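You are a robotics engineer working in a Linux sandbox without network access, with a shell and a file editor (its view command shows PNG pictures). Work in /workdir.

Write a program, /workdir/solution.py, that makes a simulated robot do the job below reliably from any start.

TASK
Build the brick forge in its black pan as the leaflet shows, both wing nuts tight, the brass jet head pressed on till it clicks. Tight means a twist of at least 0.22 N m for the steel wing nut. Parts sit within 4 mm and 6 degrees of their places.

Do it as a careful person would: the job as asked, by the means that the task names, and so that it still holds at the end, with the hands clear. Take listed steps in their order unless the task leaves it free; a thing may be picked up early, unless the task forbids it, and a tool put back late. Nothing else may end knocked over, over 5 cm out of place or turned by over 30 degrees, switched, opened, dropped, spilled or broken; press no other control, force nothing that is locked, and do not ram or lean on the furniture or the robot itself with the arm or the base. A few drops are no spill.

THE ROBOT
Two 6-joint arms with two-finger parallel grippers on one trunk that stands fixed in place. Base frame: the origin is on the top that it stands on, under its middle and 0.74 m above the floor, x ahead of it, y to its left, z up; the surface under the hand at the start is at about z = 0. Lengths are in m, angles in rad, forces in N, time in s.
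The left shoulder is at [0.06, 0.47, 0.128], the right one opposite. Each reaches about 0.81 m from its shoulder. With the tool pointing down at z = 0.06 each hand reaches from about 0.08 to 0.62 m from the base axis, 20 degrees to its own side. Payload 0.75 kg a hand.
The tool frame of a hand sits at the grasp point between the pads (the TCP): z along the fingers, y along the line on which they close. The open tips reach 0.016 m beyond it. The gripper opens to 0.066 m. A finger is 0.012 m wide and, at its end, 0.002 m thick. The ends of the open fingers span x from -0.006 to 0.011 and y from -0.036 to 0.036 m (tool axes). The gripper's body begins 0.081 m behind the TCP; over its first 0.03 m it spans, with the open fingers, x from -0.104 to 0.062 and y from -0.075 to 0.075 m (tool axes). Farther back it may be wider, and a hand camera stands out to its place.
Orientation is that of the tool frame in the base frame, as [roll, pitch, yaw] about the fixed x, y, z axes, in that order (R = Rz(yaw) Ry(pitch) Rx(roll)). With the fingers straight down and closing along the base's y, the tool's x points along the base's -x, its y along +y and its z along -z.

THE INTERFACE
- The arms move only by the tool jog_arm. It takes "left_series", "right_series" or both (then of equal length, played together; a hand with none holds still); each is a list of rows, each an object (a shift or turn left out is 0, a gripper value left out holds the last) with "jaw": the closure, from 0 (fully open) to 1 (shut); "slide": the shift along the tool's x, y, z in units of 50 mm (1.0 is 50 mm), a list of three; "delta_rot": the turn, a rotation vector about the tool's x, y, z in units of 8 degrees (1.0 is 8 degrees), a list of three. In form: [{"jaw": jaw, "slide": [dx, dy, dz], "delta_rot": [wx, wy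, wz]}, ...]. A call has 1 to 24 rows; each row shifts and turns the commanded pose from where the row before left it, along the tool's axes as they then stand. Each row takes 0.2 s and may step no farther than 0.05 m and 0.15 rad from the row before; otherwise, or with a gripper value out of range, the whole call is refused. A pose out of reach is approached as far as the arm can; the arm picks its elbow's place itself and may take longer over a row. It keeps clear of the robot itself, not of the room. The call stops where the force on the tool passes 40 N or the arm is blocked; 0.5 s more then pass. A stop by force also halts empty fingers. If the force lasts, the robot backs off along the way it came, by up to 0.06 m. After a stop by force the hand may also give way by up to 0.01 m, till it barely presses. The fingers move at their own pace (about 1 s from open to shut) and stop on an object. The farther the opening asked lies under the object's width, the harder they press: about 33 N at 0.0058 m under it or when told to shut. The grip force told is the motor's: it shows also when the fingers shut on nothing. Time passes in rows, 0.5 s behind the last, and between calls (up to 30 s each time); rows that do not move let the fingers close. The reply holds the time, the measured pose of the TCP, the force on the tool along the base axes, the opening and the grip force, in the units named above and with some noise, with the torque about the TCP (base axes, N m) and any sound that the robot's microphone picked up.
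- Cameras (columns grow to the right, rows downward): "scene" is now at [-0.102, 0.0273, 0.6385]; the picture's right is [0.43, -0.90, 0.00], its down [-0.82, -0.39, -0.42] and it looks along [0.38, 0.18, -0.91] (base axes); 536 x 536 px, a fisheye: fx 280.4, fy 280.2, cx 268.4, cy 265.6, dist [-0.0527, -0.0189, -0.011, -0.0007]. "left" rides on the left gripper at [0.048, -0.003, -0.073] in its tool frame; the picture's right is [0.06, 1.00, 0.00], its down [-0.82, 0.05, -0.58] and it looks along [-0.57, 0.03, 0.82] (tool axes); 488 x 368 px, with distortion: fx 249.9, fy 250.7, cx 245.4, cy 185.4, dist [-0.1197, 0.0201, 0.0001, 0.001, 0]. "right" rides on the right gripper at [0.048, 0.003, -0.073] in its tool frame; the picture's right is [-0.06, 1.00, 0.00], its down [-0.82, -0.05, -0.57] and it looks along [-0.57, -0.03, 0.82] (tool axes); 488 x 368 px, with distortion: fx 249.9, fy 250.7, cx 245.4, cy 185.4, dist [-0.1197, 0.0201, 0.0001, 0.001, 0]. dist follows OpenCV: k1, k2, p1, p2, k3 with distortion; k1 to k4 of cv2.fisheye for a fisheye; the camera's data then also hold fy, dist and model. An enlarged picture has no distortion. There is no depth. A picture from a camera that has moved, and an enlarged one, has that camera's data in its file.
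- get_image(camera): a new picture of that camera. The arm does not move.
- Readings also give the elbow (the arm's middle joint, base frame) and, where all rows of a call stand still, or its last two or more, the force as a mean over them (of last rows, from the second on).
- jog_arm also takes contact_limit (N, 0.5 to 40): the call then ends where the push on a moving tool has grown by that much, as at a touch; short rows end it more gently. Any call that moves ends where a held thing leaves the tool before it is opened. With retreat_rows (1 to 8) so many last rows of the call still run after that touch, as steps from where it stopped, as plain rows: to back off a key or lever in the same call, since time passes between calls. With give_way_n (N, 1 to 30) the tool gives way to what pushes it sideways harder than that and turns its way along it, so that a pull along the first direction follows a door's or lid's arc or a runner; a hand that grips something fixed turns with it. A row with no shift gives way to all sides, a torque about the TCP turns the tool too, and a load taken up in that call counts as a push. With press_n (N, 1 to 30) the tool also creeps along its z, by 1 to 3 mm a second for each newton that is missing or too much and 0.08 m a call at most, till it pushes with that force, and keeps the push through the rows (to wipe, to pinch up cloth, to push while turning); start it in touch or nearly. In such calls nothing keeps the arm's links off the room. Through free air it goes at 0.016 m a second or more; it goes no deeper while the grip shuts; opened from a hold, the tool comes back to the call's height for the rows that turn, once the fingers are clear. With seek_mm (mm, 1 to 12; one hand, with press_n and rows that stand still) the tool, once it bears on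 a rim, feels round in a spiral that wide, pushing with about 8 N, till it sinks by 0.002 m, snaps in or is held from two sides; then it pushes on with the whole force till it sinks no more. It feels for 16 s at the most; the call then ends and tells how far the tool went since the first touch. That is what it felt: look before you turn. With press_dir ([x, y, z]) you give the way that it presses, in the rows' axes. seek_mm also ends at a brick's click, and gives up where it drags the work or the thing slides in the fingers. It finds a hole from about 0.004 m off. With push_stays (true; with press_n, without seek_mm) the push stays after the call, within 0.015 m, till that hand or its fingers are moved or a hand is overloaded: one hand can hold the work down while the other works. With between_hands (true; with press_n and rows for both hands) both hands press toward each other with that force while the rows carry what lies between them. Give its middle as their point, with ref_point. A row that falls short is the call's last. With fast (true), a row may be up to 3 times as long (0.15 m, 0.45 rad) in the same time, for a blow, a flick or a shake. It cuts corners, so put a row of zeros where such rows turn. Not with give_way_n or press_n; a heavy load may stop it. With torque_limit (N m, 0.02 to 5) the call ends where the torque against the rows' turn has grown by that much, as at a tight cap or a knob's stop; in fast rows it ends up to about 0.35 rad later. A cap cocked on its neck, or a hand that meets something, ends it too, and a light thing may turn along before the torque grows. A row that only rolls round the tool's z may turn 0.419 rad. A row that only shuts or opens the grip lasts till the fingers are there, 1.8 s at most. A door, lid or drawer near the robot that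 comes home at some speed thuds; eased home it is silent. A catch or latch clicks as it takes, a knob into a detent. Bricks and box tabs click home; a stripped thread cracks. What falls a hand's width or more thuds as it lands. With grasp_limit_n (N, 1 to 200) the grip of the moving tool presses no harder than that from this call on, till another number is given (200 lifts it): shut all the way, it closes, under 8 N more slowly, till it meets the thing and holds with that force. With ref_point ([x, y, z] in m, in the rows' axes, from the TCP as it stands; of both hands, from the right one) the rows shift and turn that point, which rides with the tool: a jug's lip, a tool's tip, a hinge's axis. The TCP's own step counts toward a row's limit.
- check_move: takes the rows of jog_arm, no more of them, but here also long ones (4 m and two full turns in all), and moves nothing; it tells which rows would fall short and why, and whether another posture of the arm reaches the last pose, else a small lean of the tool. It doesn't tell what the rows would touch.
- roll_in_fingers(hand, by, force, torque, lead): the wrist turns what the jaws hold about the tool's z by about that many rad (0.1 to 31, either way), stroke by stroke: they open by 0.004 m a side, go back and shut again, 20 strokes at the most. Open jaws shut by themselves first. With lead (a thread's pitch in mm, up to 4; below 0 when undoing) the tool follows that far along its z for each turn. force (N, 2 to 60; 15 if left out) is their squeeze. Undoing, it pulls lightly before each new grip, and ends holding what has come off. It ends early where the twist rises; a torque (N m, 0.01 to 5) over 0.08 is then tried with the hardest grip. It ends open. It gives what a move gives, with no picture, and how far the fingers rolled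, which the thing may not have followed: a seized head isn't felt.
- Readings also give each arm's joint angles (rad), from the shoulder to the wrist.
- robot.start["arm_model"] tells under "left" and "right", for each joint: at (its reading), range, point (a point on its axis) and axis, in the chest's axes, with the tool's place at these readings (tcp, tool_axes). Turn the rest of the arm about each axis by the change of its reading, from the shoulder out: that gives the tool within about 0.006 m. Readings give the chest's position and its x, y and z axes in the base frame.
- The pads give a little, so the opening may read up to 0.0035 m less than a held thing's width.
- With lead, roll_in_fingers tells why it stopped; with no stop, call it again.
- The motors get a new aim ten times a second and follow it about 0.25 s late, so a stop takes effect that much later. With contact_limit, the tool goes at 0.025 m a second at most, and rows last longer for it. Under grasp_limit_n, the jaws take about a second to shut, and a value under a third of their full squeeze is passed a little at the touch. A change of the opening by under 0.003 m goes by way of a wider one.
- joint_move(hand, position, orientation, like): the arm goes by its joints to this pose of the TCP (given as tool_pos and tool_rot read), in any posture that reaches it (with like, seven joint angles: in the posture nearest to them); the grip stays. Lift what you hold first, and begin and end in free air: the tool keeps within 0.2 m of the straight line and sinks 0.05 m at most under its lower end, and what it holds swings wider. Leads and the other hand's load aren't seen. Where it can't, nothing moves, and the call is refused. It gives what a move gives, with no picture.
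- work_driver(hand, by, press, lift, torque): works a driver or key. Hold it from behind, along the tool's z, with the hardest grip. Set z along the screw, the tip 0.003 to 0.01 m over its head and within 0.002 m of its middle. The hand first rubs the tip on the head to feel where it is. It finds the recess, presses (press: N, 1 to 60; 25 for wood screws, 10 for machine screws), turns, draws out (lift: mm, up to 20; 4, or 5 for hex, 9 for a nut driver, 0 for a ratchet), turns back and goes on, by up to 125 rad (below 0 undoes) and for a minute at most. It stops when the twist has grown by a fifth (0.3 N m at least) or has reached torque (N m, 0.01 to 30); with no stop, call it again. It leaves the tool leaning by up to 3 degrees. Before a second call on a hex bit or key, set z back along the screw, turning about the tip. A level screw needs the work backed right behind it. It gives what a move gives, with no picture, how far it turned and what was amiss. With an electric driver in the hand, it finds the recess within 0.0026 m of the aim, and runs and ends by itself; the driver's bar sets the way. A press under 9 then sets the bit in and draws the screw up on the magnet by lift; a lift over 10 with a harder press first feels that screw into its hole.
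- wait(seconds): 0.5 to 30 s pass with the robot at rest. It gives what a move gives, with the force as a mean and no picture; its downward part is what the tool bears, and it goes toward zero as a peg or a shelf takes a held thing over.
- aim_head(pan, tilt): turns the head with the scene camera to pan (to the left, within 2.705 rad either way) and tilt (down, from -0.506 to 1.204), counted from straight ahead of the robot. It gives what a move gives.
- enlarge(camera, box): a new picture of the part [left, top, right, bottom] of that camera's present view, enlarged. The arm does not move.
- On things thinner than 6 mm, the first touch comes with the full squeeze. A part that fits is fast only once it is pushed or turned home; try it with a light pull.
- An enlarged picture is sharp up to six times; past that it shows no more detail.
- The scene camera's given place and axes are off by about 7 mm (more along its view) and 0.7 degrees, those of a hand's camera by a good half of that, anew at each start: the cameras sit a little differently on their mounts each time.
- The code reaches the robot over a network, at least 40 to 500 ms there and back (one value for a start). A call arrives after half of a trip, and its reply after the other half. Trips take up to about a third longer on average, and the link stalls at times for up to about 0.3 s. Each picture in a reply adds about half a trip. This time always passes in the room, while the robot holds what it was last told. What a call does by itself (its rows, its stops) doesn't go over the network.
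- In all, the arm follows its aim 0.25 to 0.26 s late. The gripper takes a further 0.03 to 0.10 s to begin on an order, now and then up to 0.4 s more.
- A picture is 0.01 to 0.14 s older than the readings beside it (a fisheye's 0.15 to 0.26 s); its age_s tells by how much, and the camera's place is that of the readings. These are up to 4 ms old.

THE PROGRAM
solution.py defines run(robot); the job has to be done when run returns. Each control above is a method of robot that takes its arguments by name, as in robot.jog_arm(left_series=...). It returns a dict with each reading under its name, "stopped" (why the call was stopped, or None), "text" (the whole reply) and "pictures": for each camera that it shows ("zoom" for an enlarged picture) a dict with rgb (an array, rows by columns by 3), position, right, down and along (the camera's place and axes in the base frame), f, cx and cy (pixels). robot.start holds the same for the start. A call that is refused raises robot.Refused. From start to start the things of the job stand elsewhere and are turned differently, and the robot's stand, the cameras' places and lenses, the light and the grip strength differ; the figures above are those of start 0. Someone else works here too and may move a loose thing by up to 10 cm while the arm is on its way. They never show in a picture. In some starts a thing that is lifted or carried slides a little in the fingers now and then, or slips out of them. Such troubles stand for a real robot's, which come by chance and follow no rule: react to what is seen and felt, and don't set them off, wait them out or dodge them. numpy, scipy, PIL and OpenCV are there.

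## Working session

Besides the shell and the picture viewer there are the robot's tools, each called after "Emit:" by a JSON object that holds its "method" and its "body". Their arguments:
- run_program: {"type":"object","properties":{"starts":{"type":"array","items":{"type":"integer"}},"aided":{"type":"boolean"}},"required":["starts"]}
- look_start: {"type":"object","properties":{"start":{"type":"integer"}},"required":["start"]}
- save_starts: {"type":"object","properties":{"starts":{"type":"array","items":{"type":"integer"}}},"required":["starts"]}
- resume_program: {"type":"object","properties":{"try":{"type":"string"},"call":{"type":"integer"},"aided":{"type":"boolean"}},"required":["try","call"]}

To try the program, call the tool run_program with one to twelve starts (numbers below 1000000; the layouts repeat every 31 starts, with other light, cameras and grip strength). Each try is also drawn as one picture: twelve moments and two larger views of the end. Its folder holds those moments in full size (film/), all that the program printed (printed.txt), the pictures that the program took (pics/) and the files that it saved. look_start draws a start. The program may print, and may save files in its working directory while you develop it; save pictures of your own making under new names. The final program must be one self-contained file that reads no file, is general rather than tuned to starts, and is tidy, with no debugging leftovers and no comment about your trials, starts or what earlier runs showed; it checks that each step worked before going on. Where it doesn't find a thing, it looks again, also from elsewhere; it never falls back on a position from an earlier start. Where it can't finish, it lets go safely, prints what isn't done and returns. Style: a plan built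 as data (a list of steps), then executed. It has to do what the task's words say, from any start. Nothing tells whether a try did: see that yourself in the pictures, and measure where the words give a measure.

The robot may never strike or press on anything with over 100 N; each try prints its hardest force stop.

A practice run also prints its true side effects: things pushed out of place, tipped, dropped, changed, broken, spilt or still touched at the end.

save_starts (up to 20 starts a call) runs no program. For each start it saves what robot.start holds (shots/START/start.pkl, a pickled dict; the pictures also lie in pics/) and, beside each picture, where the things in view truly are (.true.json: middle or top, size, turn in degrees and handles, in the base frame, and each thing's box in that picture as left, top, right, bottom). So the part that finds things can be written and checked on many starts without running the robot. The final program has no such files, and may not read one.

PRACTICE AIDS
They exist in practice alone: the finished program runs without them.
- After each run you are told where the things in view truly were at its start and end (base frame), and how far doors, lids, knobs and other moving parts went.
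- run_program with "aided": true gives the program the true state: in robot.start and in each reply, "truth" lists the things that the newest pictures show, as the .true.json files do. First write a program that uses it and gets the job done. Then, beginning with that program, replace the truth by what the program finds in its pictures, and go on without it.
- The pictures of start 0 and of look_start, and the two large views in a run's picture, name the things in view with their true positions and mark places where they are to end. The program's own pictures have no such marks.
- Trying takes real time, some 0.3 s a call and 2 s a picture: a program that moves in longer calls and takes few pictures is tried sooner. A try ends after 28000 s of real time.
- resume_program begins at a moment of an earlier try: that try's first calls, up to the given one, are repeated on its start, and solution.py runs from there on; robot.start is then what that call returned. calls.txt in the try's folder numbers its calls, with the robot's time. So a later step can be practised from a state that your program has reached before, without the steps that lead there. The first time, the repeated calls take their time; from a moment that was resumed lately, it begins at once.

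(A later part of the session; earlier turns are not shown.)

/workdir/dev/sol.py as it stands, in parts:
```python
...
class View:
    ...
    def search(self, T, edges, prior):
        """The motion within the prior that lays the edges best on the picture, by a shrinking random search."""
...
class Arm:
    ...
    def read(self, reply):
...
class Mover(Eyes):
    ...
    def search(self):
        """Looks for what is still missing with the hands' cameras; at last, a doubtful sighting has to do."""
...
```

Emit:
{"method": "run_program", "body": {"starts": [300,301,302,303,304,305,306,307,308,309,310,311]}}

```text
start 300: the program ran to its end; ended at 1244 s after 759 calls; force stops 0; side effects: none; picture: runs/048_start300/film.png
truly, at the start (base frame, m): orange hearth tile middle [0.099, 0.114, 0.013], turned -67.0 degrees; back wall brick middle [0.405, 0.322, 0.043], turned -57.0 degrees; long wall brick middle [0.265, 0.329, 0.043], turned -61.0 degrees; long wall brick middle [0.584, 0.252, 0.043], turned -153.0 degrees; orange door brick middle [0.135, -0.154, 0.028], turned -33.0 degrees; forge roof middle [0.355, -0.136, 0.031], turned -13.0 degrees; burner tube middle [0.033, -0.146, 0.058], turned 24.0 degrees; steel wing nut middle [0.105, 0.202, 0.013], turned 155.0 degrees; steel wing nut middle [0.074, 0.294, 0.013], turned 111.0 degrees; brass jet head middle [0.418, -0.404, 0.027], turned -32.0 degrees
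truly, at the end (base frame, m): orange hearth tile middle [0.369, 0.051, 0.041], turned -90.0 degrees; back wall brick middle [0.463, 0.05, 0.071], turned -90.0 degrees; long wall brick middle [0.369, 0.098, 0.07], turned -90.0 degrees; long wall brick middle [0.371, 0.003, 0.07], turned -90.0 degrees; orange door brick middle [0.275, 0.051, 0.056], turned 90.0 degrees; forge roof middle [0.388, 0.051, 0.143], turned -90.0 degrees; burner tube middle [0.388, 0.052, 0.179], turned 60.0 degrees; steel wing nut middle [0.386, -0.039, 0.152], turned 90.0 degrees; steel wing nut middle [0.386, 0.139, 0.153], turned -80.0 degrees; brass jet head middle [0.388, 0.052, 0.248], turned -10.0 degrees
The forge is built.

start 301: the program ran to its end; ended at 1453 s after 1004 calls; force stops 0; side effects: none; picture: runs/048_start301/film.png
truly, at the start (base frame, m): orange hearth tile middle [0.364, 0.184, 0.013], turned 91.0 degrees; back wall brick middle [0.614, 0.153, 0.043], turned -138.0 degrees; long wall brick middle [0.209, 0.105, 0.043], turned -18.0 degrees; long wall brick middle [0.308, 0.33, 0.043], turned 8.0 degrees; orange door brick middle [0.168, -0.12, 0.028], turned -40.0 degrees; forge roof middle [0.375, -0.257, 0.031], turned 178.0 degrees; burner tube middle [0.11, -0.193, 0.015], turned -58.0 degrees; steel wing nut middle [0.602, 0.377, 0.013], turned -1.0 degrees; steel wing nut middle [0.095, -0.027, 0.013], turned 12.0 degrees; brass jet head middle [0.345, -0.439, 0.027], turned 114.0 degrees; leaflet middle [0.601, -0.245, 0.133], turned -88.0 degrees
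truly, at the end (base frame, m): orange hearth tile middle [0.37, 0.001, 0.041], turned -90.0 degrees; back wall brick middle [0.463, -0.001, 0.071], turned 90.0 degrees; long wall brick middle [0.371, -0.047, 0.07], turned -90.0 degrees; long wall brick middle [0.37, 0.048, 0.07], turned 90.0 degrees; orange door brick middle [0.275, 0.0, 0.056], turned -90.0 degrees; forge roof middle [0.388, 0.001, 0.143], turned 90.0 degrees; burner tube middle [0.388, 0.002, 0.179], turned -45.0 degrees; steel wing nut middle [0.386, -0.089, 0.152], turned 104.0 degrees; steel wing nut middle [0.386, 0.089, 0.153], turned 104.0 degrees; brass jet head middle [0.388, 0.001, 0.248], turned -17.0 degrees
press the jet head on: the jet head does not sit in the hand as it did
The forge is built.

start 302: the program ran to its end; ended at 1189 s after 783 calls; force stops 0; side effects: none; picture: runs/048_start302/film.png
truly, at the start (base frame, m): orange hearth tile middle [0.435, 0.491, 0.013], turned -86.0 degrees; back wall brick middle [0.586, 0.064, 0.043], turned -67.0 degrees; long wall brick middle [0.371, 0.173, 0.043], turned -67.0 degrees; long wall brick middle [0.258, 0.281, 0.043], turned -102.0 degrees; orange door brick middle [0.206, -0.031, 0.028], turned 76.0 degrees; forge roof middle [0.364, -0.197, 0.031], turned -173.0 degrees; burner tube middle [0.129, -0.228, 0.058], turned 124.0 degrees; steel wing nut middle [0.055, 0.193, 0.013], turned 44.0 degrees; steel wing nut middle [0.176, 0.045, 0.013], turned -177.0 degrees; brass jet head middle [0.134, -0.325, 0.027], turned 40.0 degrees; leaflet middle [0.61, -0.276, 0.133], turned -89.0 degrees
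truly, at the end (base frame, m): orange hearth tile middle [0.369, 0.001, 0.041], turned -90.0 degrees; back wall brick middle [0.462, 0.0, 0.071], turned -90.0 degrees; long wall brick middle [0.371, -0.048, 0.07], turned 90.0 degrees; long wall brick middle [0.37, 0.047, 0.07], turned -90.0 degrees; orange door brick middle [0.275, 0.001, 0.056], turned 90.0 degrees; forge roof middle [0.387, 0.0, 0.143], turned 90.0 degrees; burner tube middle [0.388, 0.0, 0.179], turned 127.0 degrees; steel wing nut middle [0.386, 0.089, 0.153], turned 103.0 degrees; steel wing nut middle [0.386, -0.089, 0.152], turned -85.0 degrees; brass jet head middle [0.387, 0.0, 0.248], turned -80.0 degrees
The forge is built.

start 303: the program ran to its end; ended at 1279 s after 1283 calls; force stops 0; side effects: none; picture: runs/048_start303/film.png
truly, at the start (base frame, m): orange hearth tile middle [0.151, 0.093, 0.013], turned -153.0 degrees; back wall brick middle [0.433, 0.201, 0.043], turned -18.0 degrees; long wall brick middle [0.295, 0.307, 0.043], turned -107.0 degrees; long wall brick middle [0.509, 0.403, 0.043], turned 30.0 degrees; orange door brick middle [0.219, -0.046, 0.028], turned -130.0 degrees; forge roof middle [0.362, -0.317, 0.031], turned -87.0 degrees; burner tube middle [0.085, -0.351, 0.058], turned -78.0 degrees; steel wing nut middle [0.33, 0.122, 0.013], turned 146.0 degrees; steel wing nut middle [0.215, 0.236, 0.013], turned -166.0 degrees; brass jet head middle [0.182, -0.258, 0.015], turned -131.0 degrees
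truly, at the end (base frame, m): orange hearth tile middle [0.369, 0.0, 0.041], turned 90.0 degrees; back wall brick middle [0.463, 0.0, 0.071], turned -90.0 degrees; long wall brick middle [0.37, 0.048, 0.07], turned -90.0 degrees; long wall brick middle [0.371, -0.048, 0.07], turned 90.0 degrees; orange door brick middle [0.274, 0.0, 0.056], turned -91.0 degrees; forge roof middle [0.388, 0.002, 0.143], turned -90.0 degrees; burner tube middle [0.388, 0.001, 0.179], turned -75.0 degrees; steel wing nut middle [0.387, -0.089, 0.152], turned 89.0 degrees; steel wing nut middle [0.386, 0.089, 0.153], turned -81.0 degrees; brass jet head middle [0.388, 0.001, 0.248], turned 32.0 degrees; leaflet middle [0.614, -0.34, 0.133], turned -91.0 degrees
stand the back wall: the left arm was stopped in row 8 (left hand): the held thing left the tool; the commanded pose is now the measured one
The forge is built.

start 304: the program ran to its end; ended at 1034 s after 706 calls; force stops 0; side effects: none; picture: runs/048_start304/film.png
truly, at the start (base frame, m): orange hearth tile middle [0.36, 0.196, 0.013], turned 35.0 degrees; back wall brick middle [0.532, 0.042, 0.043], turned -70.0 degrees; long wall brick middle [0.541, 0.208, 0.043], turned 157.0 degrees; long wall brick middle [0.346, 0.448, 0.043], turned -79.0 degrees; orange door brick middle [0.107, -0.26, 0.028], turned 1.0 degrees; forge roof middle [0.376, -0.237, 0.031], turned 79.0 degrees; burner tube middle [0.413, -0.457, 0.058], turned 124.0 degrees; steel wing nut middle [0.182, 0.083, 0.013], turned 102.0 degrees; steel wing nut middle [0.115, 0.252, 0.013], turned 131.0 degrees; brass jet head middle [0.264, -0.503, 0.027], turned 57.0 degrees; leaflet middle [0.621, -0.29, 0.133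], turned -90.0 degrees
truly, at the end (base frame, m): orange hearth tile middle [0.369, -0.001, 0.041], turned 90.0 degrees; back wall brick middle [0.462, 0.001, 0.071], turned -90.0 degrees; long wall brick middle [0.37, 0.046, 0.07], turned -90.0 degrees; long wall brick middle [0.371, -0.046, 0.07], turned -90.0 degrees; orange door brick middle [0.275, 0.0, 0.056], turned 90.0 degrees; forge roof middle [0.388, 0.001, 0.143], turned 90.0 degrees; burner tube middle [0.388, 0.001, 0.179], turned -59.0 degrees; steel wing nut middle [0.386, -0.089, 0.152], turned 86.0 degrees; steel wing nut middle [0.386, 0.089, 0.153], turned -79.0 degrees; brass jet head middle [0.388, 0.001, 0.248], turned 60.0 degrees
The forge is built.

start 305: the program ran to its end; ended at 1344 s after 900 calls; force stops 0; side effects: none; picture: runs/048_start305/film.png
truly, at the start (base frame, m): orange hearth tile middle [0.155, 0.086, 0.013], turned -92.0 degrees; back wall brick middle [0.344, 0.167, 0.043], turned -74.0 degrees; long wall brick middle [0.436, 0.229, 0.043], turned 13.0 degrees; long wall brick middle [0.069, 0.253, 0.043], turned 8.0 degrees; orange door brick middle [0.3, -0.572, 0.028], turned 132.0 degrees; forge roof middle [0.389, -0.297, 0.031], turned -78.0 degrees; burner tube middle [0.201, -0.138, 0.058], turned 27.0 degrees; steel wing nut middle [0.503, 0.023, 0.013], turned 58.0 degrees; steel wing nut middle [0.248, 0.292, 0.013], turned 49.0 degrees; brass jet head middle [0.22, -0.423, 0.033], turned -87.0 degrees; leaflet middle [0.632, -0.356, 0.133], turned -90.0 degrees
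truly, at the end (base frame, m): orange hearth tile middle [0.369, -0.049, 0.041], turned 90.0 degrees; back wall brick middle [0.463, -0.05, 0.071], turned -90.0 degrees; long wall brick middle [0.371, -0.096, 0.07], turned -90.0 degrees; long wall brick middle [0.37, -0.003, 0.07], turned 90.0 degrees; orange door brick middle [0.274, -0.049, 0.056], turned -90.0 degrees; forge roof middle [0.387, -0.05, 0.143], turned -90.0 degrees; burner tube middle [0.387, -0.049, 0.179], turned 59.0 degrees; steel wing nut middle [0.386, -0.139, 0.152], turned 80.0 degrees; steel wing nut middle [0.386, 0.039, 0.153], turned 99.0 degrees; brass jet head middle [0.387, -0.049, 0.248], turned 59.0 degrees
The forge is built.

start 306: the program ran to its end; ended at 1105 s after 865 calls; force stops 0; side effects: none; picture: runs/048_start306/film.png
truly, at the start (base frame, m): orange hearth tile middle [0.335, 0.239, 0.013], turned -90.0 degrees; back wall brick middle [0.626, 0.153, 0.043], turned -16.0 degrees; long wall brick middle [0.153, 0.035, 0.043], turned 0.0 degrees; long wall brick middle [0.378, 0.372, 0.043], turned 74.0 degrees; orange door brick middle [0.221, 0.026, 0.028], turned -86.0 degrees; forge roof middle [0.393, -0.22, 0.031], turned 91.0 degrees; burner tube middle [0.338, -0.338, 0.015], turned 55.0 degrees; steel wing nut middle [0.087, 0.271, 0.013], turned 29.0 degrees; steel wing nut middle [0.215, 0.236, 0.013], turned -50.0 degrees; brass jet head middle [0.34, -0.406, 0.027], turned 26.0 degrees; leaflet middle [0.604, -0.178, 0.133], turned -89.0 degrees
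truly, at the end (base frame, m): orange hearth tile middle [0.369, 0.05, 0.041], turned -90.0 degrees; back wall brick middle [0.462, 0.05, 0.071], turned -90.0 degrees; long wall brick middle [0.37, 0.003, 0.07], turned 90.0 degrees; long wall brick middle [0.37, 0.098, 0.07], turned 90.0 degrees; orange door brick middle [0.275, 0.051, 0.056], turned -90.0 degrees; forge roof middle [0.387, 0.05, 0.143], turned 90.0 degrees; burner tube middle [0.387, 0.051, 0.179], turned 50.0 degrees; steel wing nut middle [0.386, 0.139, 0.153], turned -78.0 degrees; steel wing nut middle [0.386, -0.039, 0.152], turned -89.0 degrees; brass jet head middle [0.387, 0.05, 0.248], turned 27.0 degrees
make room around the pan: the left arm was stopped in row 2 (left hand): the held thing left the tool; the commanded pose is now the measured one
press the jet head on: the jet head is not where it should be
The forge is built.

start 307: the program ran to its end; ended at 1155 s after 889 calls; force stops 0; side effects: none; picture: runs/048_start307/film.png
truly, at the start (base frame, m): orange hearth tile middle [0.339, 0.208, 0.013], turned 44.0 degrees; back wall brick middle [0.621, 0.142, 0.043], turned -152.0 degrees; long wall brick middle [0.356, 0.32, 0.043], turned -93.0 degrees; long wall brick middle [0.175, 0.373, 0.043], turned -76.0 degrees; orange door brick middle [0.143, 0.004, 0.028], turned -158.0 degrees; forge roof middle [0.336, -0.235, 0.031], turned 46.0 degrees; burner tube middle [0.129, -0.312, 0.058], turned -176.0 degrees; steel wing nut middle [0.509, 0.345, 0.013], turned -17.0 degrees; steel wing nut middle [0.177, 0.16, 0.013], turned -117.0 degrees; brass jet head middle [0.099, -0.328, 0.015], turned -3.0 degrees; leaflet middle [0.605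, -0.232, 0.133], turned -88.0 degrees
truly, at the end (base frame, m): orange hearth tile middle [0.369, 0.001, 0.041], turned 90.0 degrees; back wall brick middle [0.462, -0.001, 0.071], turned 91.0 degrees; long wall brick middle [0.37, -0.047, 0.07], turned -90.0 degrees; long wall brick middle [0.37, 0.046, 0.07], turned 90.0 degrees; orange door brick middle [0.275, 0.0, 0.056], turned -90.0 degrees; forge roof middle [0.388, 0.001, 0.143], turned 90.0 degrees; burner tube middle [0.388, 0.001, 0.179], turned 92.0 degrees; steel wing nut middle [0.386, -0.089, 0.152], turned 88.0 degrees; steel wing nut middle [0.386, 0.089, 0.153], turned -79.0 degrees; brass jet head middle [0.388, 0.001, 0.248], turned -162.0 degrees
put the burner tube in: the right arm was stopped in row 9 (right hand): the held thing left the tool; the commanded pose is now the measured one
The forge is built.

start 308: the program ran to its end; ended at 970 s after 765 calls; force stops 0; side effects: none; picture: runs/048_start308/film.png
truly, at the start (base frame, m): orange hearth tile middle [0.596, 0.339, 0.013], turned -122.0 degrees; back wall brick middle [0.461, 0.199, 0.043], turned 134.0 degrees; long wall brick middle [0.037, 0.267, 0.043], turned 57.0 degrees; long wall brick middle [0.246, 0.332, 0.043], turned -119.0 degrees; orange door brick middle [0.128, -0.019, 0.028], turned 32.0 degrees; forge roof middle [0.368, -0.317, 0.031], turned 93.0 degrees; burner tube middle [0.309, -0.175, 0.058], turned 95.0 degrees; steel wing nut middle [0.162, 0.087, 0.013], turned 135.0 degrees; steel wing nut middle [0.165, 0.156, 0.013], turned -134.0 degrees; brass jet head middle [0.217, -0.146, 0.027], turned -114.0 degrees
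truly, at the end (base frame, m): orange hearth tile middle [0.369, 0.001, 0.041], turned -90.0 degrees; back wall brick middle [0.462, 0.001, 0.071], turned 89.0 degrees; long wall brick middle [0.369, -0.048, 0.07], turned -90.0 degrees; long wall brick middle [0.37, 0.048, 0.07], turned -90.0 degrees; orange door brick middle [0.275, 0.0, 0.056], turned -90.0 degrees; forge roof middle [0.388, 0.0, 0.143], turned 90.0 degrees; burner tube middle [0.387, 0.0, 0.179], turned 94.0 degrees; steel wing nut middle [0.386, -0.089, 0.152], turned -89.0 degrees; steel wing nut middle [0.386, 0.089, 0.153], turned 102.0 degrees; brass jet head middle [0.387, 0.0, 0.248], turned -144.0 degrees
stand the right wall: the second wall does not sit in the hand as it did
The forge is built.

start 309: the program ran to its end; ended at 1542 s after 903 calls; force stops 0; side effects: bf jet is still touched; picture: runs/048_start309/film.png
truly, at the start (base frame, m): orange hearth tile middle [0.391, 0.424, 0.013], turned 99.0 degrees; back wall brick middle [0.515, 0.058, 0.043], turned -105.0 degrees; long wall brick middle [0.485, 0.285, 0.043], turned -13.0 degrees; long wall brick middle [0.233, 0.31, 0.043], turned -146.0 degrees; orange door brick middle [0.161, -0.086, 0.028], turned -173.0 degrees; forge roof middle [0.387, -0.305, 0.031], turned 109.0 degrees; burner tube middle [0.346, -0.193, 0.015], turned 120.0 degrees; steel wing nut middle [0.146, 0.199, 0.013], turned -168.0 degrees; steel wing nut middle [0.36, 0.147, 0.013], turned -164.0 degrees; brass jet head middle [0.374, -0.123, 0.027], turned -56.0 degrees
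truly, at the end (base frame, m): orange hearth tile middle [0.369, 0.001, 0.041], turned 90.0 degrees; back wall brick middle [0.463, -0.001, 0.071], turned -90.0 degrees; long wall brick middle [0.37, -0.048, 0.07], turned -90.0 degrees; long wall brick middle [0.369, 0.047, 0.07], turned -90.0 degrees; orange door brick middle [0.161, -0.086, 0.028], turned -173.0 degrees; forge roof middle [0.388, 0.001, 0.143], turned 90.0 degrees; burner tube middle [0.388, 0.002, 0.179], turned -15.0 degrees; steel wing nut middle [0.386, 0.089, 0.153], turned 101.0 degrees; steel wing nut middle [0.386, -0.089, 0.152], turned -85.0 degrees; brass jet head middle [0.376, 0.003, 0.263], turned -63.0 degrees; leaflet middle [0.63, -0.262, 0.133], turned -89.0 degrees
start the right wing nut: the second nut is not where it should be
press the jet head on: the jet head does not go down into its place
press the jet head on: no room for the jet head
press the jet head on: no room for the jet head
press the jet head on: no room for the jet head
press the jet head on: no room for the jet head
press the jet head on: no room for the jet head
press the jet head on: no room for the jet head
press the jet head on: no room for the jet head
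Stopped: could not press the jet head on.  Not done: press the jet head on, stand the door in its slot
The hands are not clear: no room for the jet head

start 310: the program ran to its end; ended at 988 s after 797 calls; force stops 0; side effects: none; picture: runs/048_start310/film.png
truly, at the start (base frame, m): orange hearth tile middle [0.443, 0.178, 0.013], turned 71.0 degrees; back wall brick middle [0.579, 0.315, 0.043], turned -83.0 degrees; long wall brick middle [0.308, 0.299, 0.043], turned -101.0 degrees; long wall brick middle [0.291, 0.393, 0.043], turned -93.0 degrees; orange door brick middle [0.165, 0.109, 0.028], turned 103.0 degrees; forge roof middle [0.355, -0.26, 0.031], turned 173.0 degrees; burner tube middle [0.168, -0.312, 0.058], turned -127.0 degrees; steel wing nut middle [0.117, 0.005, 0.013], turned 21.0 degrees; steel wing nut middle [0.027, 0.262, 0.013], turned -72.0 degrees; brass jet head middle [0.233, -0.058, 0.027], turned -38.0 degrees; leaflet middle [0.601, -0.355, 0.133], turned -91.0 degrees
truly, at the end (base frame, m): orange hearth tile middle [0.369, 0.0, 0.041], turned 90.0 degrees; back wall brick middle [0.463, 0.0, 0.071], turned -90.0 degrees; long wall brick middle [0.371, -0.047, 0.07], turned -90.0 degrees; long wall brick middle [0.37, 0.047, 0.07], turned -90.0 degrees; orange door brick middle [0.274, 0.0, 0.056], turned 90.0 degrees; forge roof middle [0.388, 0.0, 0.143], turned 90.0 degrees; burner tube middle [0.388, 0.0, 0.179], turned -104.0 degrees; steel wing nut middle [0.386, 0.089, 0.153], turned 98.0 degrees; steel wing nut middle [0.386, -0.089, 0.152], turned 90.0 degrees; brass jet head middle [0.388, 0.0, 0.248], turned 22.0 degrees; leaflet middle [0.601, -0.355, 0.133], turned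 -91.0 degrees
start the left wing nut: the first nut is not where it should be
The forge is built.

start 311: the program ran to its end; ended at 1181 s after 829 calls; force stops 0; side effects: none; picture: runs/048_start311/film.png
truly, at the start (base frame, m): orange hearth tile middle [0.228, 0.119, 0.013], turned -18.0 degrees; back wall brick middle [0.314, 0.413, 0.043], turned -2.0 degrees; long wall brick middle [0.352, 0.29, 0.043], turned -116.0 degrees; long wall brick middle [0.481, 0.213, 0.043], turned -9.0 degrees; orange door brick middle [0.221, -0.06, 0.028], turned 118.0 degrees; forge roof middle [0.357, -0.41, 0.031], turned 176.0 degrees; burner tube middle [0.399, -0.174, 0.058], turned -79.0 degrees; steel wing nut middle [0.144, -0.02, 0.013], turned 84.0 degrees; steel wing nut middle [0.23, 0.253, 0.013], turned -15.0 degrees; brass jet head middle [0.295, -0.236, 0.027], turned -169.0 degrees; leaflet middle [0.599, -0.249, 0.133], turned -95.0 degrees
truly, at the end (base frame, m): orange hearth tile middle [0.369, -0.049, 0.041], turned -90.0 degrees; back wall brick middle [0.463, -0.049, 0.071], turned -90.0 degrees; long wall brick middle [0.371, -0.002, 0.07], turned -90.0 degrees; long wall brick middle [0.371, -0.097, 0.07], turned -90.0 degrees; orange door brick middle [0.275, -0.049, 0.056], turned -90.0 degrees; forge roof middle [0.386, -0.05, 0.143], turned 90.0 degrees; burner tube middle [0.387, -0.05, 0.179], turned -168.0 degrees; steel wing nut middle [0.386, -0.139, 0.152], turned 84.0 degrees; steel wing nut middle [0.386, 0.039, 0.153], turned -87.0 degrees; brass jet head middle [0.386, -0.05, 0.248], turned 163.0 degrees
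The forge is built.
```

```bash
cd /workdir; cp -r src dev/src_048; cp solution.py dev/sol_048.py; cat dev/ps.py; ls runs/048_start309/pics | tail -75 | tr '\n' ' '; ls runs/048_start309; tail -3 runs/048_start309/calls.txt | cut -c1-300
```

```text
import sys,glob,cv2
sys.path.insert(0,'/workdir/dev')
import numpy as np
run=sys.argv[1]; sel=sys.argv[2:]
d=min(glob.glob('/workdir/runs/%s*'%run),key=len)
fs=sorted(glob.glob(d+'/pics/*.png'),key=lambda f:int(f.split('/')[-1].split('_')[0]))
num=lambda f:int(f.split('/')[-1].split('_')[0])
if ':' in sel[0]:
    a,b=sel[0].split(':'); fs=[f for f in fs if int(a or 0)<=num(f)<=int(b or 9999)]
else: fs=[f for f in fs if str(num(f)) in sel]
cols=min(len(fs),2 if len(fs)<=4 else 3 if len(fs)<=9 else 4 if len(fs)<=16 else 6)
w=1680//cols; h=int(w*.8)
rows=(len(fs)+cols-1)//cols
S=np.zeros((rows*h,cols*w,3),np.uint8)
for i,f in enumerate(fs):
    im=cv2.imread(f); s=min(w/im.shape[1],h/im.shape[0]); im=cv2.resize(im,None,fx=s,fy=s,interpolation=cv2.INTER_AREA)[:h,:w]
    cv2.putText(im,str(num(f)),(4,18),0,.6,(0,255,255),2)
    S[i//cols*h:i//cols*h+im.shape[0],i%cols*w:i%cols*w+im.shape[1]]=im
cv2.imwrite('/tmp/a.png',S); print(len(fs))
865_zoom.png 866_zoom.json 866_zoom.png 874_zoom.json 874_zoom.png 875_zoom.json 875_zoom.png 879_zoom.json 879_zoom.png 880_zoom.json 880_zoom.png 884_zoom.json 884_zoom.png 885_zoom.json 885_zoom.png 890_zoom.json 890_zoom.png 891_zoom.json 891_zoom.png 893_zoom.json 893_zoom.png 894_zoom.json 894_zoom.png 898_zoom.json 898_zoom.png 899_zoom.json 899_zoom.png 905_zoom.json 905_zoom.png 906_zoom.json 906_zoom.png 908_zoom.json 908_zoom.png 909_zoom.json 909_zoom.png 918_zoom.json 918_zoom.png 919_zoom.json 919_zoom.png 931_zoom.json 931_zoom.png 932_zoom.json 932_zoom.png 935_zoom.json 935_zoom.png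 936_zoom.json 936_zoom.png 939_zoom.json 939_zoom.png 940_zoom.json 940_zoom.png 943_zoom.json 943_zoom.png 944_zoom.json 944_zoom.png 947_zoom.json 947_zoom.png 948_zoom.json 948_zoom.png 952_zoom.json 952_zoom.png 953_zoom.json 953_zoom.png 956_zoom.json 956_zoom.png 957_zoom.json 957_zoom.png 960_zoom.json 960_zoom.png 961_zoom.json 961_zoom.png 964_zoom.json 964_zoom.png 965_zoom.json 965_zoom.png calls.txt
film
film.png
pics
printed.txt
solution.py
901 1540.6 s wait
902 1541.0 s enlarge
903 1541.8 s enlarge
```

```bash
cd /workdir; ls runs/048_start309/pics | grep png | awk -F_ '$1>760 && $1<870' | sed 's/_zoom.png//' | tr '\n' ' '; python dev/ps.py 048_start309 785:860
```

```text
761 767 768 769 771 774 778 779 783 784 788 789 796 797 803 804 819 820 821 823 826 830 831 833 834 838 839 842 843 850 851 856 857 860 861 865 866 24
```

View /tmp/a.png

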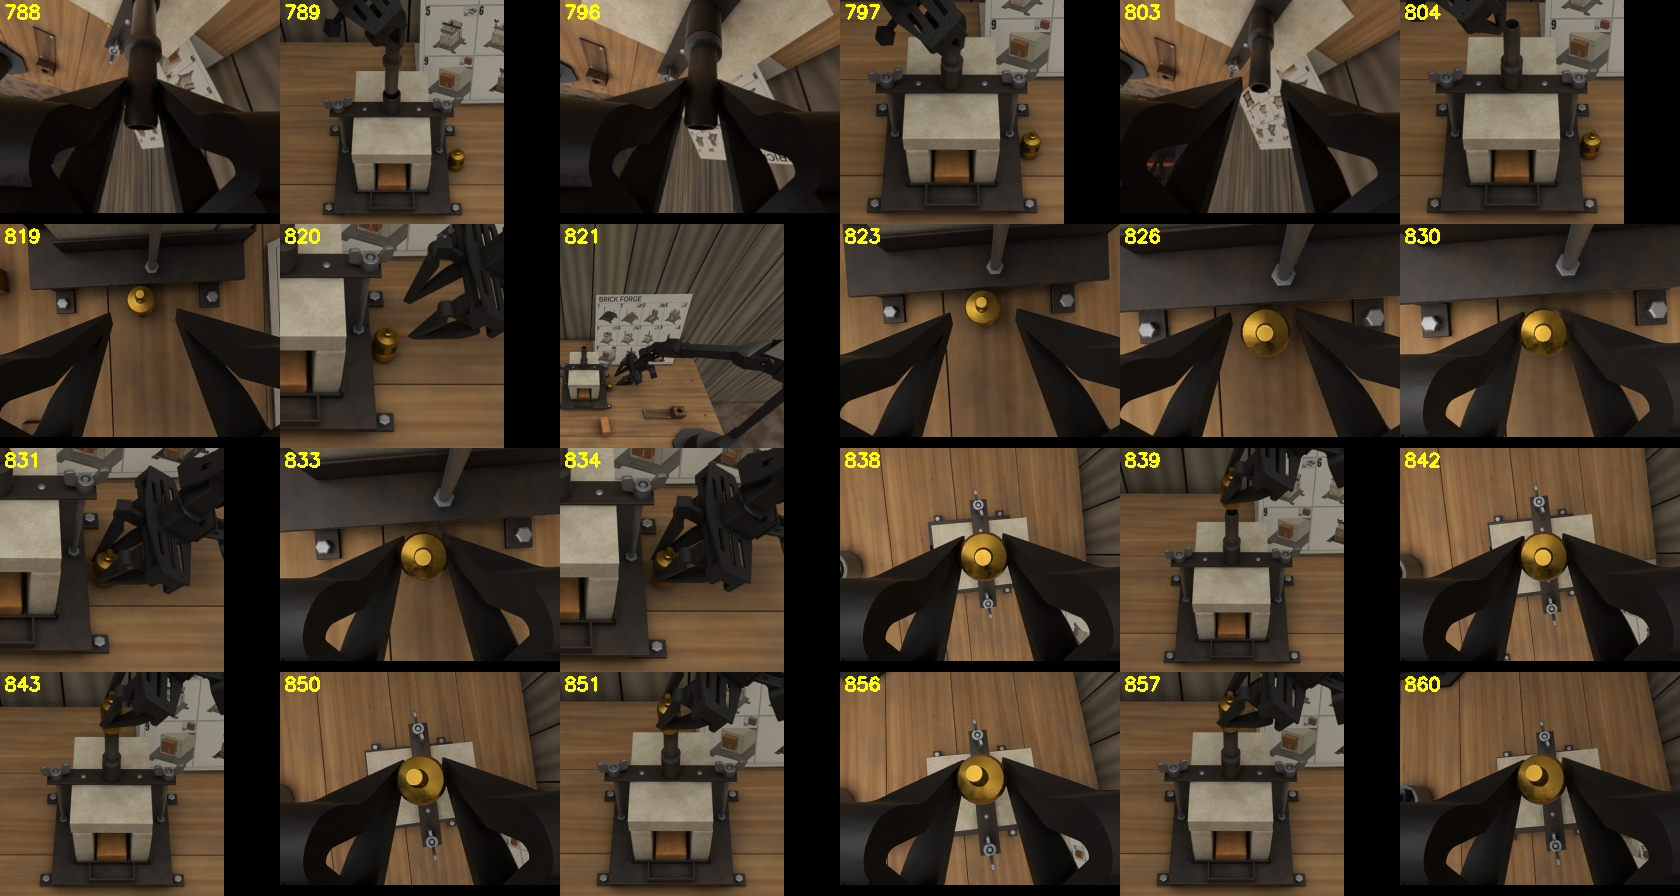

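```bash
cd /workdir; python - <<'E'
import cv2,numpy as np
d='runs/048_start309/pics/%d_zoom.png'
rows=[]
top=[]
for n in (839,843,851,861,965):
    im=cv2.imread(d%n); h,w=im.shape[:2]
    c=im[0:int(h*.42),int(w*.29):int(w*.71)] if n<900 else im[int(h*.25):int(h*.8),int(w*.22):int(w*.77)]
    top.append(cv2.resize(c,(336,336)))
bot=[]
for n in (838,842,850,860,964):
    im=cv2.imread(d%n); h,w=im.shape[:2]
    bot.append(cv2.resize(im[int(h*.17):int(h*.83),int(w*.5-h*.33):int(w*.5+h*.33)],(336,336)))
S=np.vstack([np.hstack(top),np.hstack(bot)])
cv2.imwrite('/tmp/a.png',(255*(S/255.)**0.6).astype(np.uint8))
E
```

```text
(no output)
```

View /tmp/a.png

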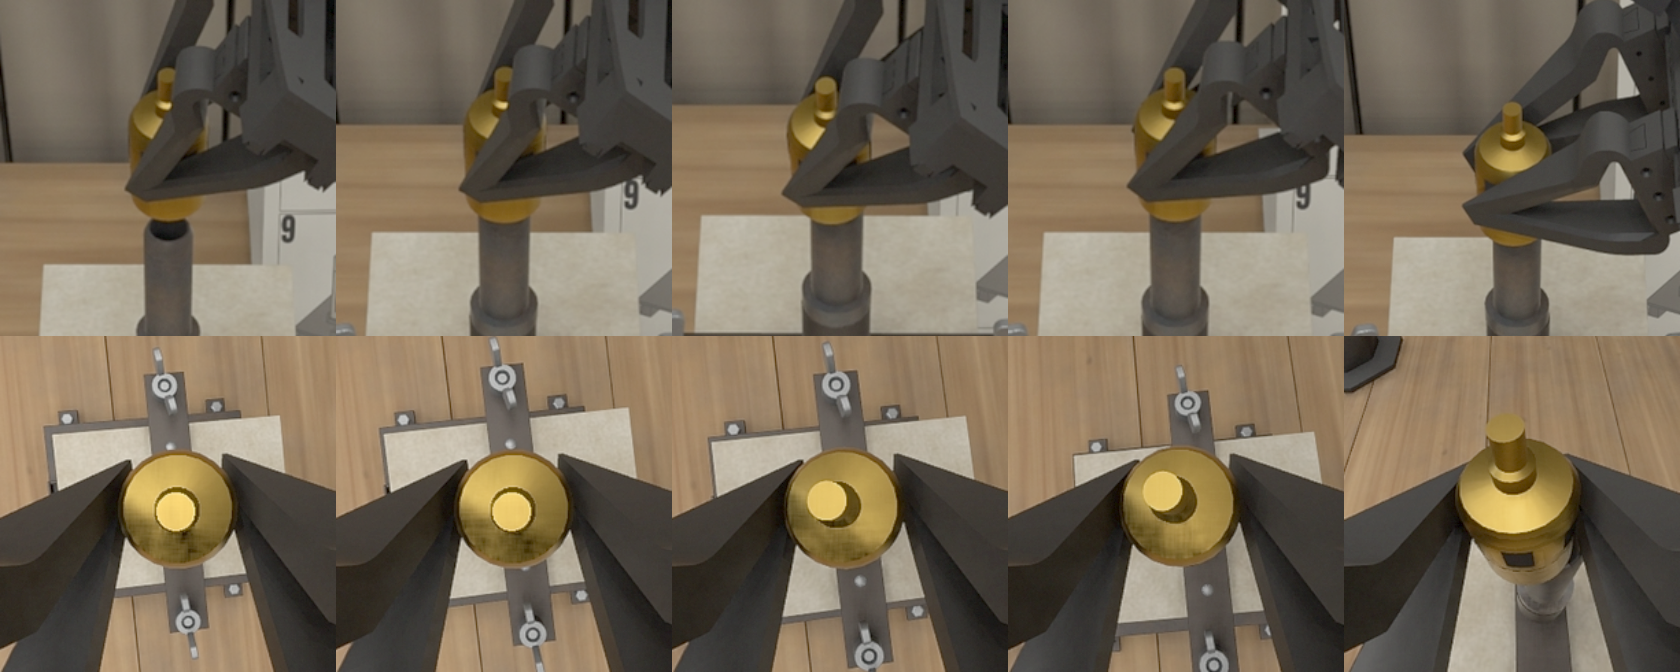

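```bash
cd /workdir; for d in runs/046*; do echo "$d $(grep 'PICK jet' $d/log.txt | tail -1 | cut -d' ' -f6-10)"; awk '/STEP press the jet/{f=1} /STEP stand the door/{f=0} f' $d/log.txt | tac | awk '{print} /PICK/{exit}' | tac | grep -E "contact" | head -3 | sed -E 's/.*mv (left|right) //; s/ contact//' | tr '\n' '|'; echo; done; grep -n "def unit" -A3 src/p0*; grep -n "def spread" -A5 src/p0*; grep -n "def over_table" -A6 src/p5*
```

```text
runs/046_start212 right cost 1.0 lean -20
8 err [0.0, -0.3, -3.7, -0.7, 0.4, 0.1] F [5.6, 6.2, 4.5]|3 err [-0.2, -1.1, -6.7, -0.8, 0.8, 0.1] F [0.4, 1.3, 10.3]|1 err [0.1, -0.8, -6.3, -0.8, 0.8, -0.4] F [2.1, 1.1, 11.0]|
runs/046_start213 right cost 0.9 lean -41
6 err [0.1, -1.4, -3.5, -0.2, 0.2, -0.1] F [4.3, 6.4, 2.0]|1 err [-0.1, -0.7, -7.1, -0.7, 0.3, -0.2] F [3.2, 5.3, 3.6]|1 err [-0.3, -1.2, -9.8, -0.9, 0.4, -0.1] F [-0.5, -2.0, 7.0]|
runs/046_start214 left cost 0.8 lean -27
7 err [0.2, 0.2, -4.0, 0.4, -0.2, 0.2] F [4.6, -8.4, 4.6]|3 err [0.6, -0.3, -6.8, 0.8, 0.3, 0.2] F [5.8, -8.2, 4.4]|1 err [0.4, 0.1, -7.3, 1.0, 0.5, 0.2] F [2.6, -2.9, 11.6]|
runs/046_start215 left cost 0.7 lean -27
7 err [0.3, -0.1, -4.0, 0.3, 0.3, 0.3] F [5.6, -6.0, 3.5]|3 err [0.3, -0.1, -6.8, 0.7, 0.5, 0.3] F [4.5, -5.4, 2.6]|1 err [0.6, -0.3, -7.7, 0.6, 0.3, 0.1] F [-4.6, 6.3, -0.2]|
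runs/046_start216 right cost 2.0 lean 34
7 err [0.8, -0.1, -3.4, -0.3, 0.3, 0.2] F [5.9, 6.0, 4.0]|1 err [0.4, -1.6, -6.9, -1.2, 0.5, 0.4] F [2.1, 1.9, 11.7]|1 err [0.5, -1.3, -8.9, -1.3, 0.4, 0.2] F [1.2, 1.2, 10.0]|
runs/046_start217 right cost 0.8 lean -27
1 err [-1.5, 2.1, 0.1, -0.0, 0.2, -0.0] F [0.3, -5.2, 3.0]|1 err [-2.8, 1.5, 0.0, -0.1, 0.2, 0.0] F [0.8, -5.7, 2.0]|8 err [0.1, -0.0, -3.4, -0.3, 0.1, -0.0] F [6.3, 7.0, 3.6]|
runs/046_start218 right cost 0.5 lean -20
7 err [0.6, 0.4, -4.2, -0.5, 0.0, 0.0] F [4.7, 6.9, 4.2]|3 err [0.1, -0.7, -5.8, -1.0, 0.6, 0.1] F [1.3, 0.0, 9.8]|
runs/046_start220 right cost 0.8 lean -34
8 err [-0.2, -0.4, -3.4, -0.3, 0.2, 0.1] F [4.9, 9.8, 3.9]|1 err [0.1, 0.2, -7.2, -0.8, 0.4, 0.2] F [3.9, 9.2, 5.0]|1 err [-0.3, -0.6, -10.1, -1.2, 0.6, 0.1] F [0.8, 1.4, 11.7]|
runs/046_start221 right cost 0.7 lean -27
8 err [-0.2, -0.1, -3.9, -0.4, 0.0, -0.1] F [6.1, 8.4, 3.6]|3 err [0.1, 0.1, -6.7, -0.7, 0.6, -0.0] F [4.7, 5.8, 6.7]|1 err [0.2, -0.5, -6.7, -0.9, 0.5, 0.0] F [2.1, 1.9, 12.6]|
runs/046_start222 right cost 0.5 lean -20
8 err [-0.0, -0.5, -3.4, -0.3, 0.3, -0.2] F [5.1, 7.9, 4.3]|1 err [0.4, -0.1, -7.2, -0.8, 0.6, -0.1] F [5.3, 7.7, 5.1]|1 err [0.0, 0.2, -9.0, -1.0, 0.8, -0.0] F [0.8, 1.6, 12.9]|
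runs/046_start223 right cost 0.7 lean -27
7 err [0.1, 0.1, -4.1, -0.3, 0.2, 0.1] F [6.6, 8.7, 3.8]|3 err [0.1, 0.1, -6.9, -0.5, 0.5, -0.1] F [6.9, 6.7, 5.8]|1 err [0.1, -0.1, -7.5, -0.6, 0.4, -0.1] F [4.8, 6.5, 5.1]|
runs/046_start234 left cost 0.5 lean -20
7 err [-0.5, -0.1, -3.6, 0.3, 0.3, 0.1] F [4.4, -7.8, 4.7]|3 err [-0.8, 0.5, -5.5, 0.5, 0.7, 0.1] F [-1.8, 2.7, 6.5]|
80:def unit(v):
81-    return v / (np.linalg.norm(v, axis=-1, keepdims=True) + 1e-12)
82-
83-
102:def spread(shift_mm, turn_deg):
103-    """Covariance of a small motion from standard deviations (one for all axes, or three)."""
104-    return np.diag(np.r_[np.ones(3) * shift_mm * 1e-3, np.ones(3) * turn_deg * DEG] ** 2)
105-
106-
17:def over_table(Ts, opening, slack=0.001):
18-    fingers, palm = (Ts[:, 2, :3] @ points.T + Ts[:, 2, 3:] for points in (finger_points(opening), PALM_SKIN))
19-    return (fingers.min(1) > -slack) & (palm.min(1) > 0.01)
20-
21-
22-def eased(side, Ts):
23-    """The tool poses, where need be leaned away from the shoulder by the least angle that brings them within reach."""
```

```bash
cd /workdir; cat > dev/st2.py <<'E'
import glob,re,sys,collections,numpy as np
rows=collections.defaultdict(list)
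for d in sorted(glob.glob('/workdir/runs/0[2345]*')):
    if int(d.split('/')[-1][:3])<int(sys.argv[1]): continue
    try: L=open(d+'/log.txt').read().split('\n')
    except: continue
    step=None;lean=None
    for l in L:
        if ' STEP ' in l: step=l.split('STEP ')[1];lean=None
        m=re.search(r'PICK .* lean (-?\d+)',l)
        if m: lean=int(m[1])
        m=re.search(r'mv \w+ (\d+) err (\[.*?\]).*contact',l)
        if m and lean is not None and int(m[1])>=6 and step and ('jet' in step and eval(m[2])[2]<-2.9 or 'tube' in step and int(m[1])>12 or 'roof' in step):
            rows[step].append((lean,eval(m[2])[2],d.split('/')[-1])); lean=None
for s,r in rows.items():
    print(s)
    for name,sel in (('neg',lambda x:x<-5),('zero',lambda x:abs(x)<5),('pos',lambda x:x>5)):
        q=[x for x in r if sel(x[0])]; print('  ',name,len(q),'missed:',[x for x in q if x[1]<-8])
E
python dev/st2.py 24
```

```text
lay the roof on
   neg 62 missed: [(-48, -16.7, '027_start13'), (-48, -19.4, '039_start137')]
   zero 0 missed: []
   pos 0 missed: []
put the burner tube in
   neg 49 missed: []
   zero 0 missed: []
   pos 0 missed: []
press the jet head on
   neg 37 missed: [(-27, -8.7, '038_start60'), (-27, -8.3, '038_start60')]
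   zero 0 missed: []
   pos 3 missed: []
```

```bash
cd /workdir; for d in runs/046*; do echo "$d $(grep 'PICK door' $d/log.txt | tail -1 | cut -d' ' -f5-9) $(awk '/STEP stand the door/{f=1} f' $d/log.txt | tac | awk '{print} /PICK/{exit}' | tac | grep -E "contact" | sed -E 's/.*mv (left|right) ([0-9]+) err \[([^,]*), ([^,]*), ([^,]*),.*/\2:\3,\4,\5/' | tr '\n' ' ')"; done; for d in runs/046*; do echo "$d tube $(awk '/STEP put the burner/{f=1} /STEP press/{f=0} f' $d/log.txt | tac | awk '{print} /PICK/{exit}' | tac | grep -E "contact" | sed -E 's/.*mv (left|right) ([0-9]+) err \[([^,]*), ([^,]*), ([^,]*),.*/\2:\5/' | tr '\n' ' ') roof $(awk '/STEP lay the roof/{f=1} /STEP start the left/{f=0} f' $d/log.txt | tac | awk '{print} /PICK/{exit}' | tac | grep -E "contact" | sed -E 's/.*mv (left|right) ([0-9]+) err \[([^,]*), ([^,]*), ([^,]*),.*/\2:\5/' | tail -3| tr '\n' ' ')"; done
```

```text
runs/046_start212 right cost 0.9 lean -0 6:0.5,-0.8,-1.2 4:-4.8,1.0,-0.1 4:-1.9,0.1,-1.3 6:4.4,-2.3,-8.9 4:-0.8,-0.2,-0.8 6:-1.8,-0.7,-8.7 
runs/046_start213 left cost 0.9 lean -0 5:-0.9,0.7,-2.5 4:-4.6,-1.0,-1.4 4:-1.8,0.2,-3.0 7:0.3,0.8,-8.3 
runs/046_start214 left cost 0.9 lean -0 6:-1.0,-0.2,-0.4 4:-6.1,-1.4,1.0 3:0.1,0.2,-0.7 6:3.6,2.3,-8.8 
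runs/046_start215 left cost 1.1 lean -0 6:-0.1,-0.6,-1.5 4:-4.9,-2.5,0.4 4:0.2,0.8,-2.8 7:4.5,2.7,-8.1 
runs/046_start216 right cost 0.9 lean -0 6:-1.8,1.6,-6.8 4:-2.0,1.8,-9.5 3:-0.8,-0.6,-0.5 4:-5.0,1.4,-1.9 3:-0.5,0.3,-0.7 6:1.6,-3.0,-8.8 
runs/046_start217 left cost 0.9 lean -0 6:-1.7,-1.0,-7.2 4:-2.3,-0.6,-4.3 5:-5.6,-1.3,-1.1 3:-0.8,0.3,-3.9 5:-3.0,0.5,-8.7 
runs/046_start218 right cost 1.0 lean -0 6:0.4,-0.6,-0.8 4:-4.6,1.0,-0.5 4:-0.7,-0.5,-1.5 7:1.7,0.3,-9.2 
runs/046_start220 right cost 0.9 lean -0 6:0.0,-0.7,-8.8 4:-0.2,-0.4,-11.6 3:-0.2,-0.8,-2.0 4:-5.8,0.8,-0.1 3:-0.5,-0.2,-0.1 6:5.5,-1.2,-8.9 
runs/046_start221 right cost 0.9 lean -0 6:-2.5,1.6,-7.5 4:-3.6,3.5,-7.6 4:-1.4,-0.2,-1.2 4:-5.7,1.0,0.0 4:0.2,-0.6,-0.5 8:1.7,-2.3,-9.8 
runs/046_start222 left cost 0.9 lean -0 6:1.0,1.0,-9.1 5:0.2,0.6,-11.4 4:-0.4,-0.4,-1.8 4:-5.6,-1.6,0.2 3:-0.8,-0.2,-1.1 6:4.2,1.0,-8.5 
runs/046_start223 right cost 0.9 lean -0 6:-0.6,-0.1,-1.2 4:-5.2,1.2,0.1 3:0.0,-1.1,-2.3 8:3.5,-2.7,-8.2 
runs/046_start234 right cost 1.3 lean -0 6:-0.5,-0.7,-2.3 4:-5.4,0.7,0.6 3:0.2,-1.2,-2.5 8:3.1,-1.6,-8.7 
runs/046_start212 tube 20:-3.7 3:-6.6  roof 8:-3.6 3:-6.0 
runs/046_start213 tube 20:-3.9 3:-6.5  roof 8:-2.7 
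runs/046_start214 tube 21:-2.8  roof 8:-1.9 
runs/046_start215 tube 20:-3.1  roof 8:-2.2 
runs/046_start216 tube 20:-3.6  roof 8:-2.8 
runs/046_start217 tube 20:-2.9  roof 10:-3.7 3:-6.7 
runs/046_start218 tube 20:-3.8 3:-6.6  roof 8:-4.3 3:-6.8 
runs/046_start220 tube 20:-3.7 3:-6.6  roof 1:-0.1 1:-0.2 8:-2.3 
runs/046_start221 tube 20:-3.0  roof 1:-0.0 1:0.2 8:-2.7 
runs/046_start222 tube 20:-3.2  roof 8:-3.9 3:-6.2 
runs/046_start223 tube 19:-3.0  roof 8:-4.2 3:-7.1 
runs/046_start234 tube 20:-3.6 3:-6.8  roof 8:-2.2 
```

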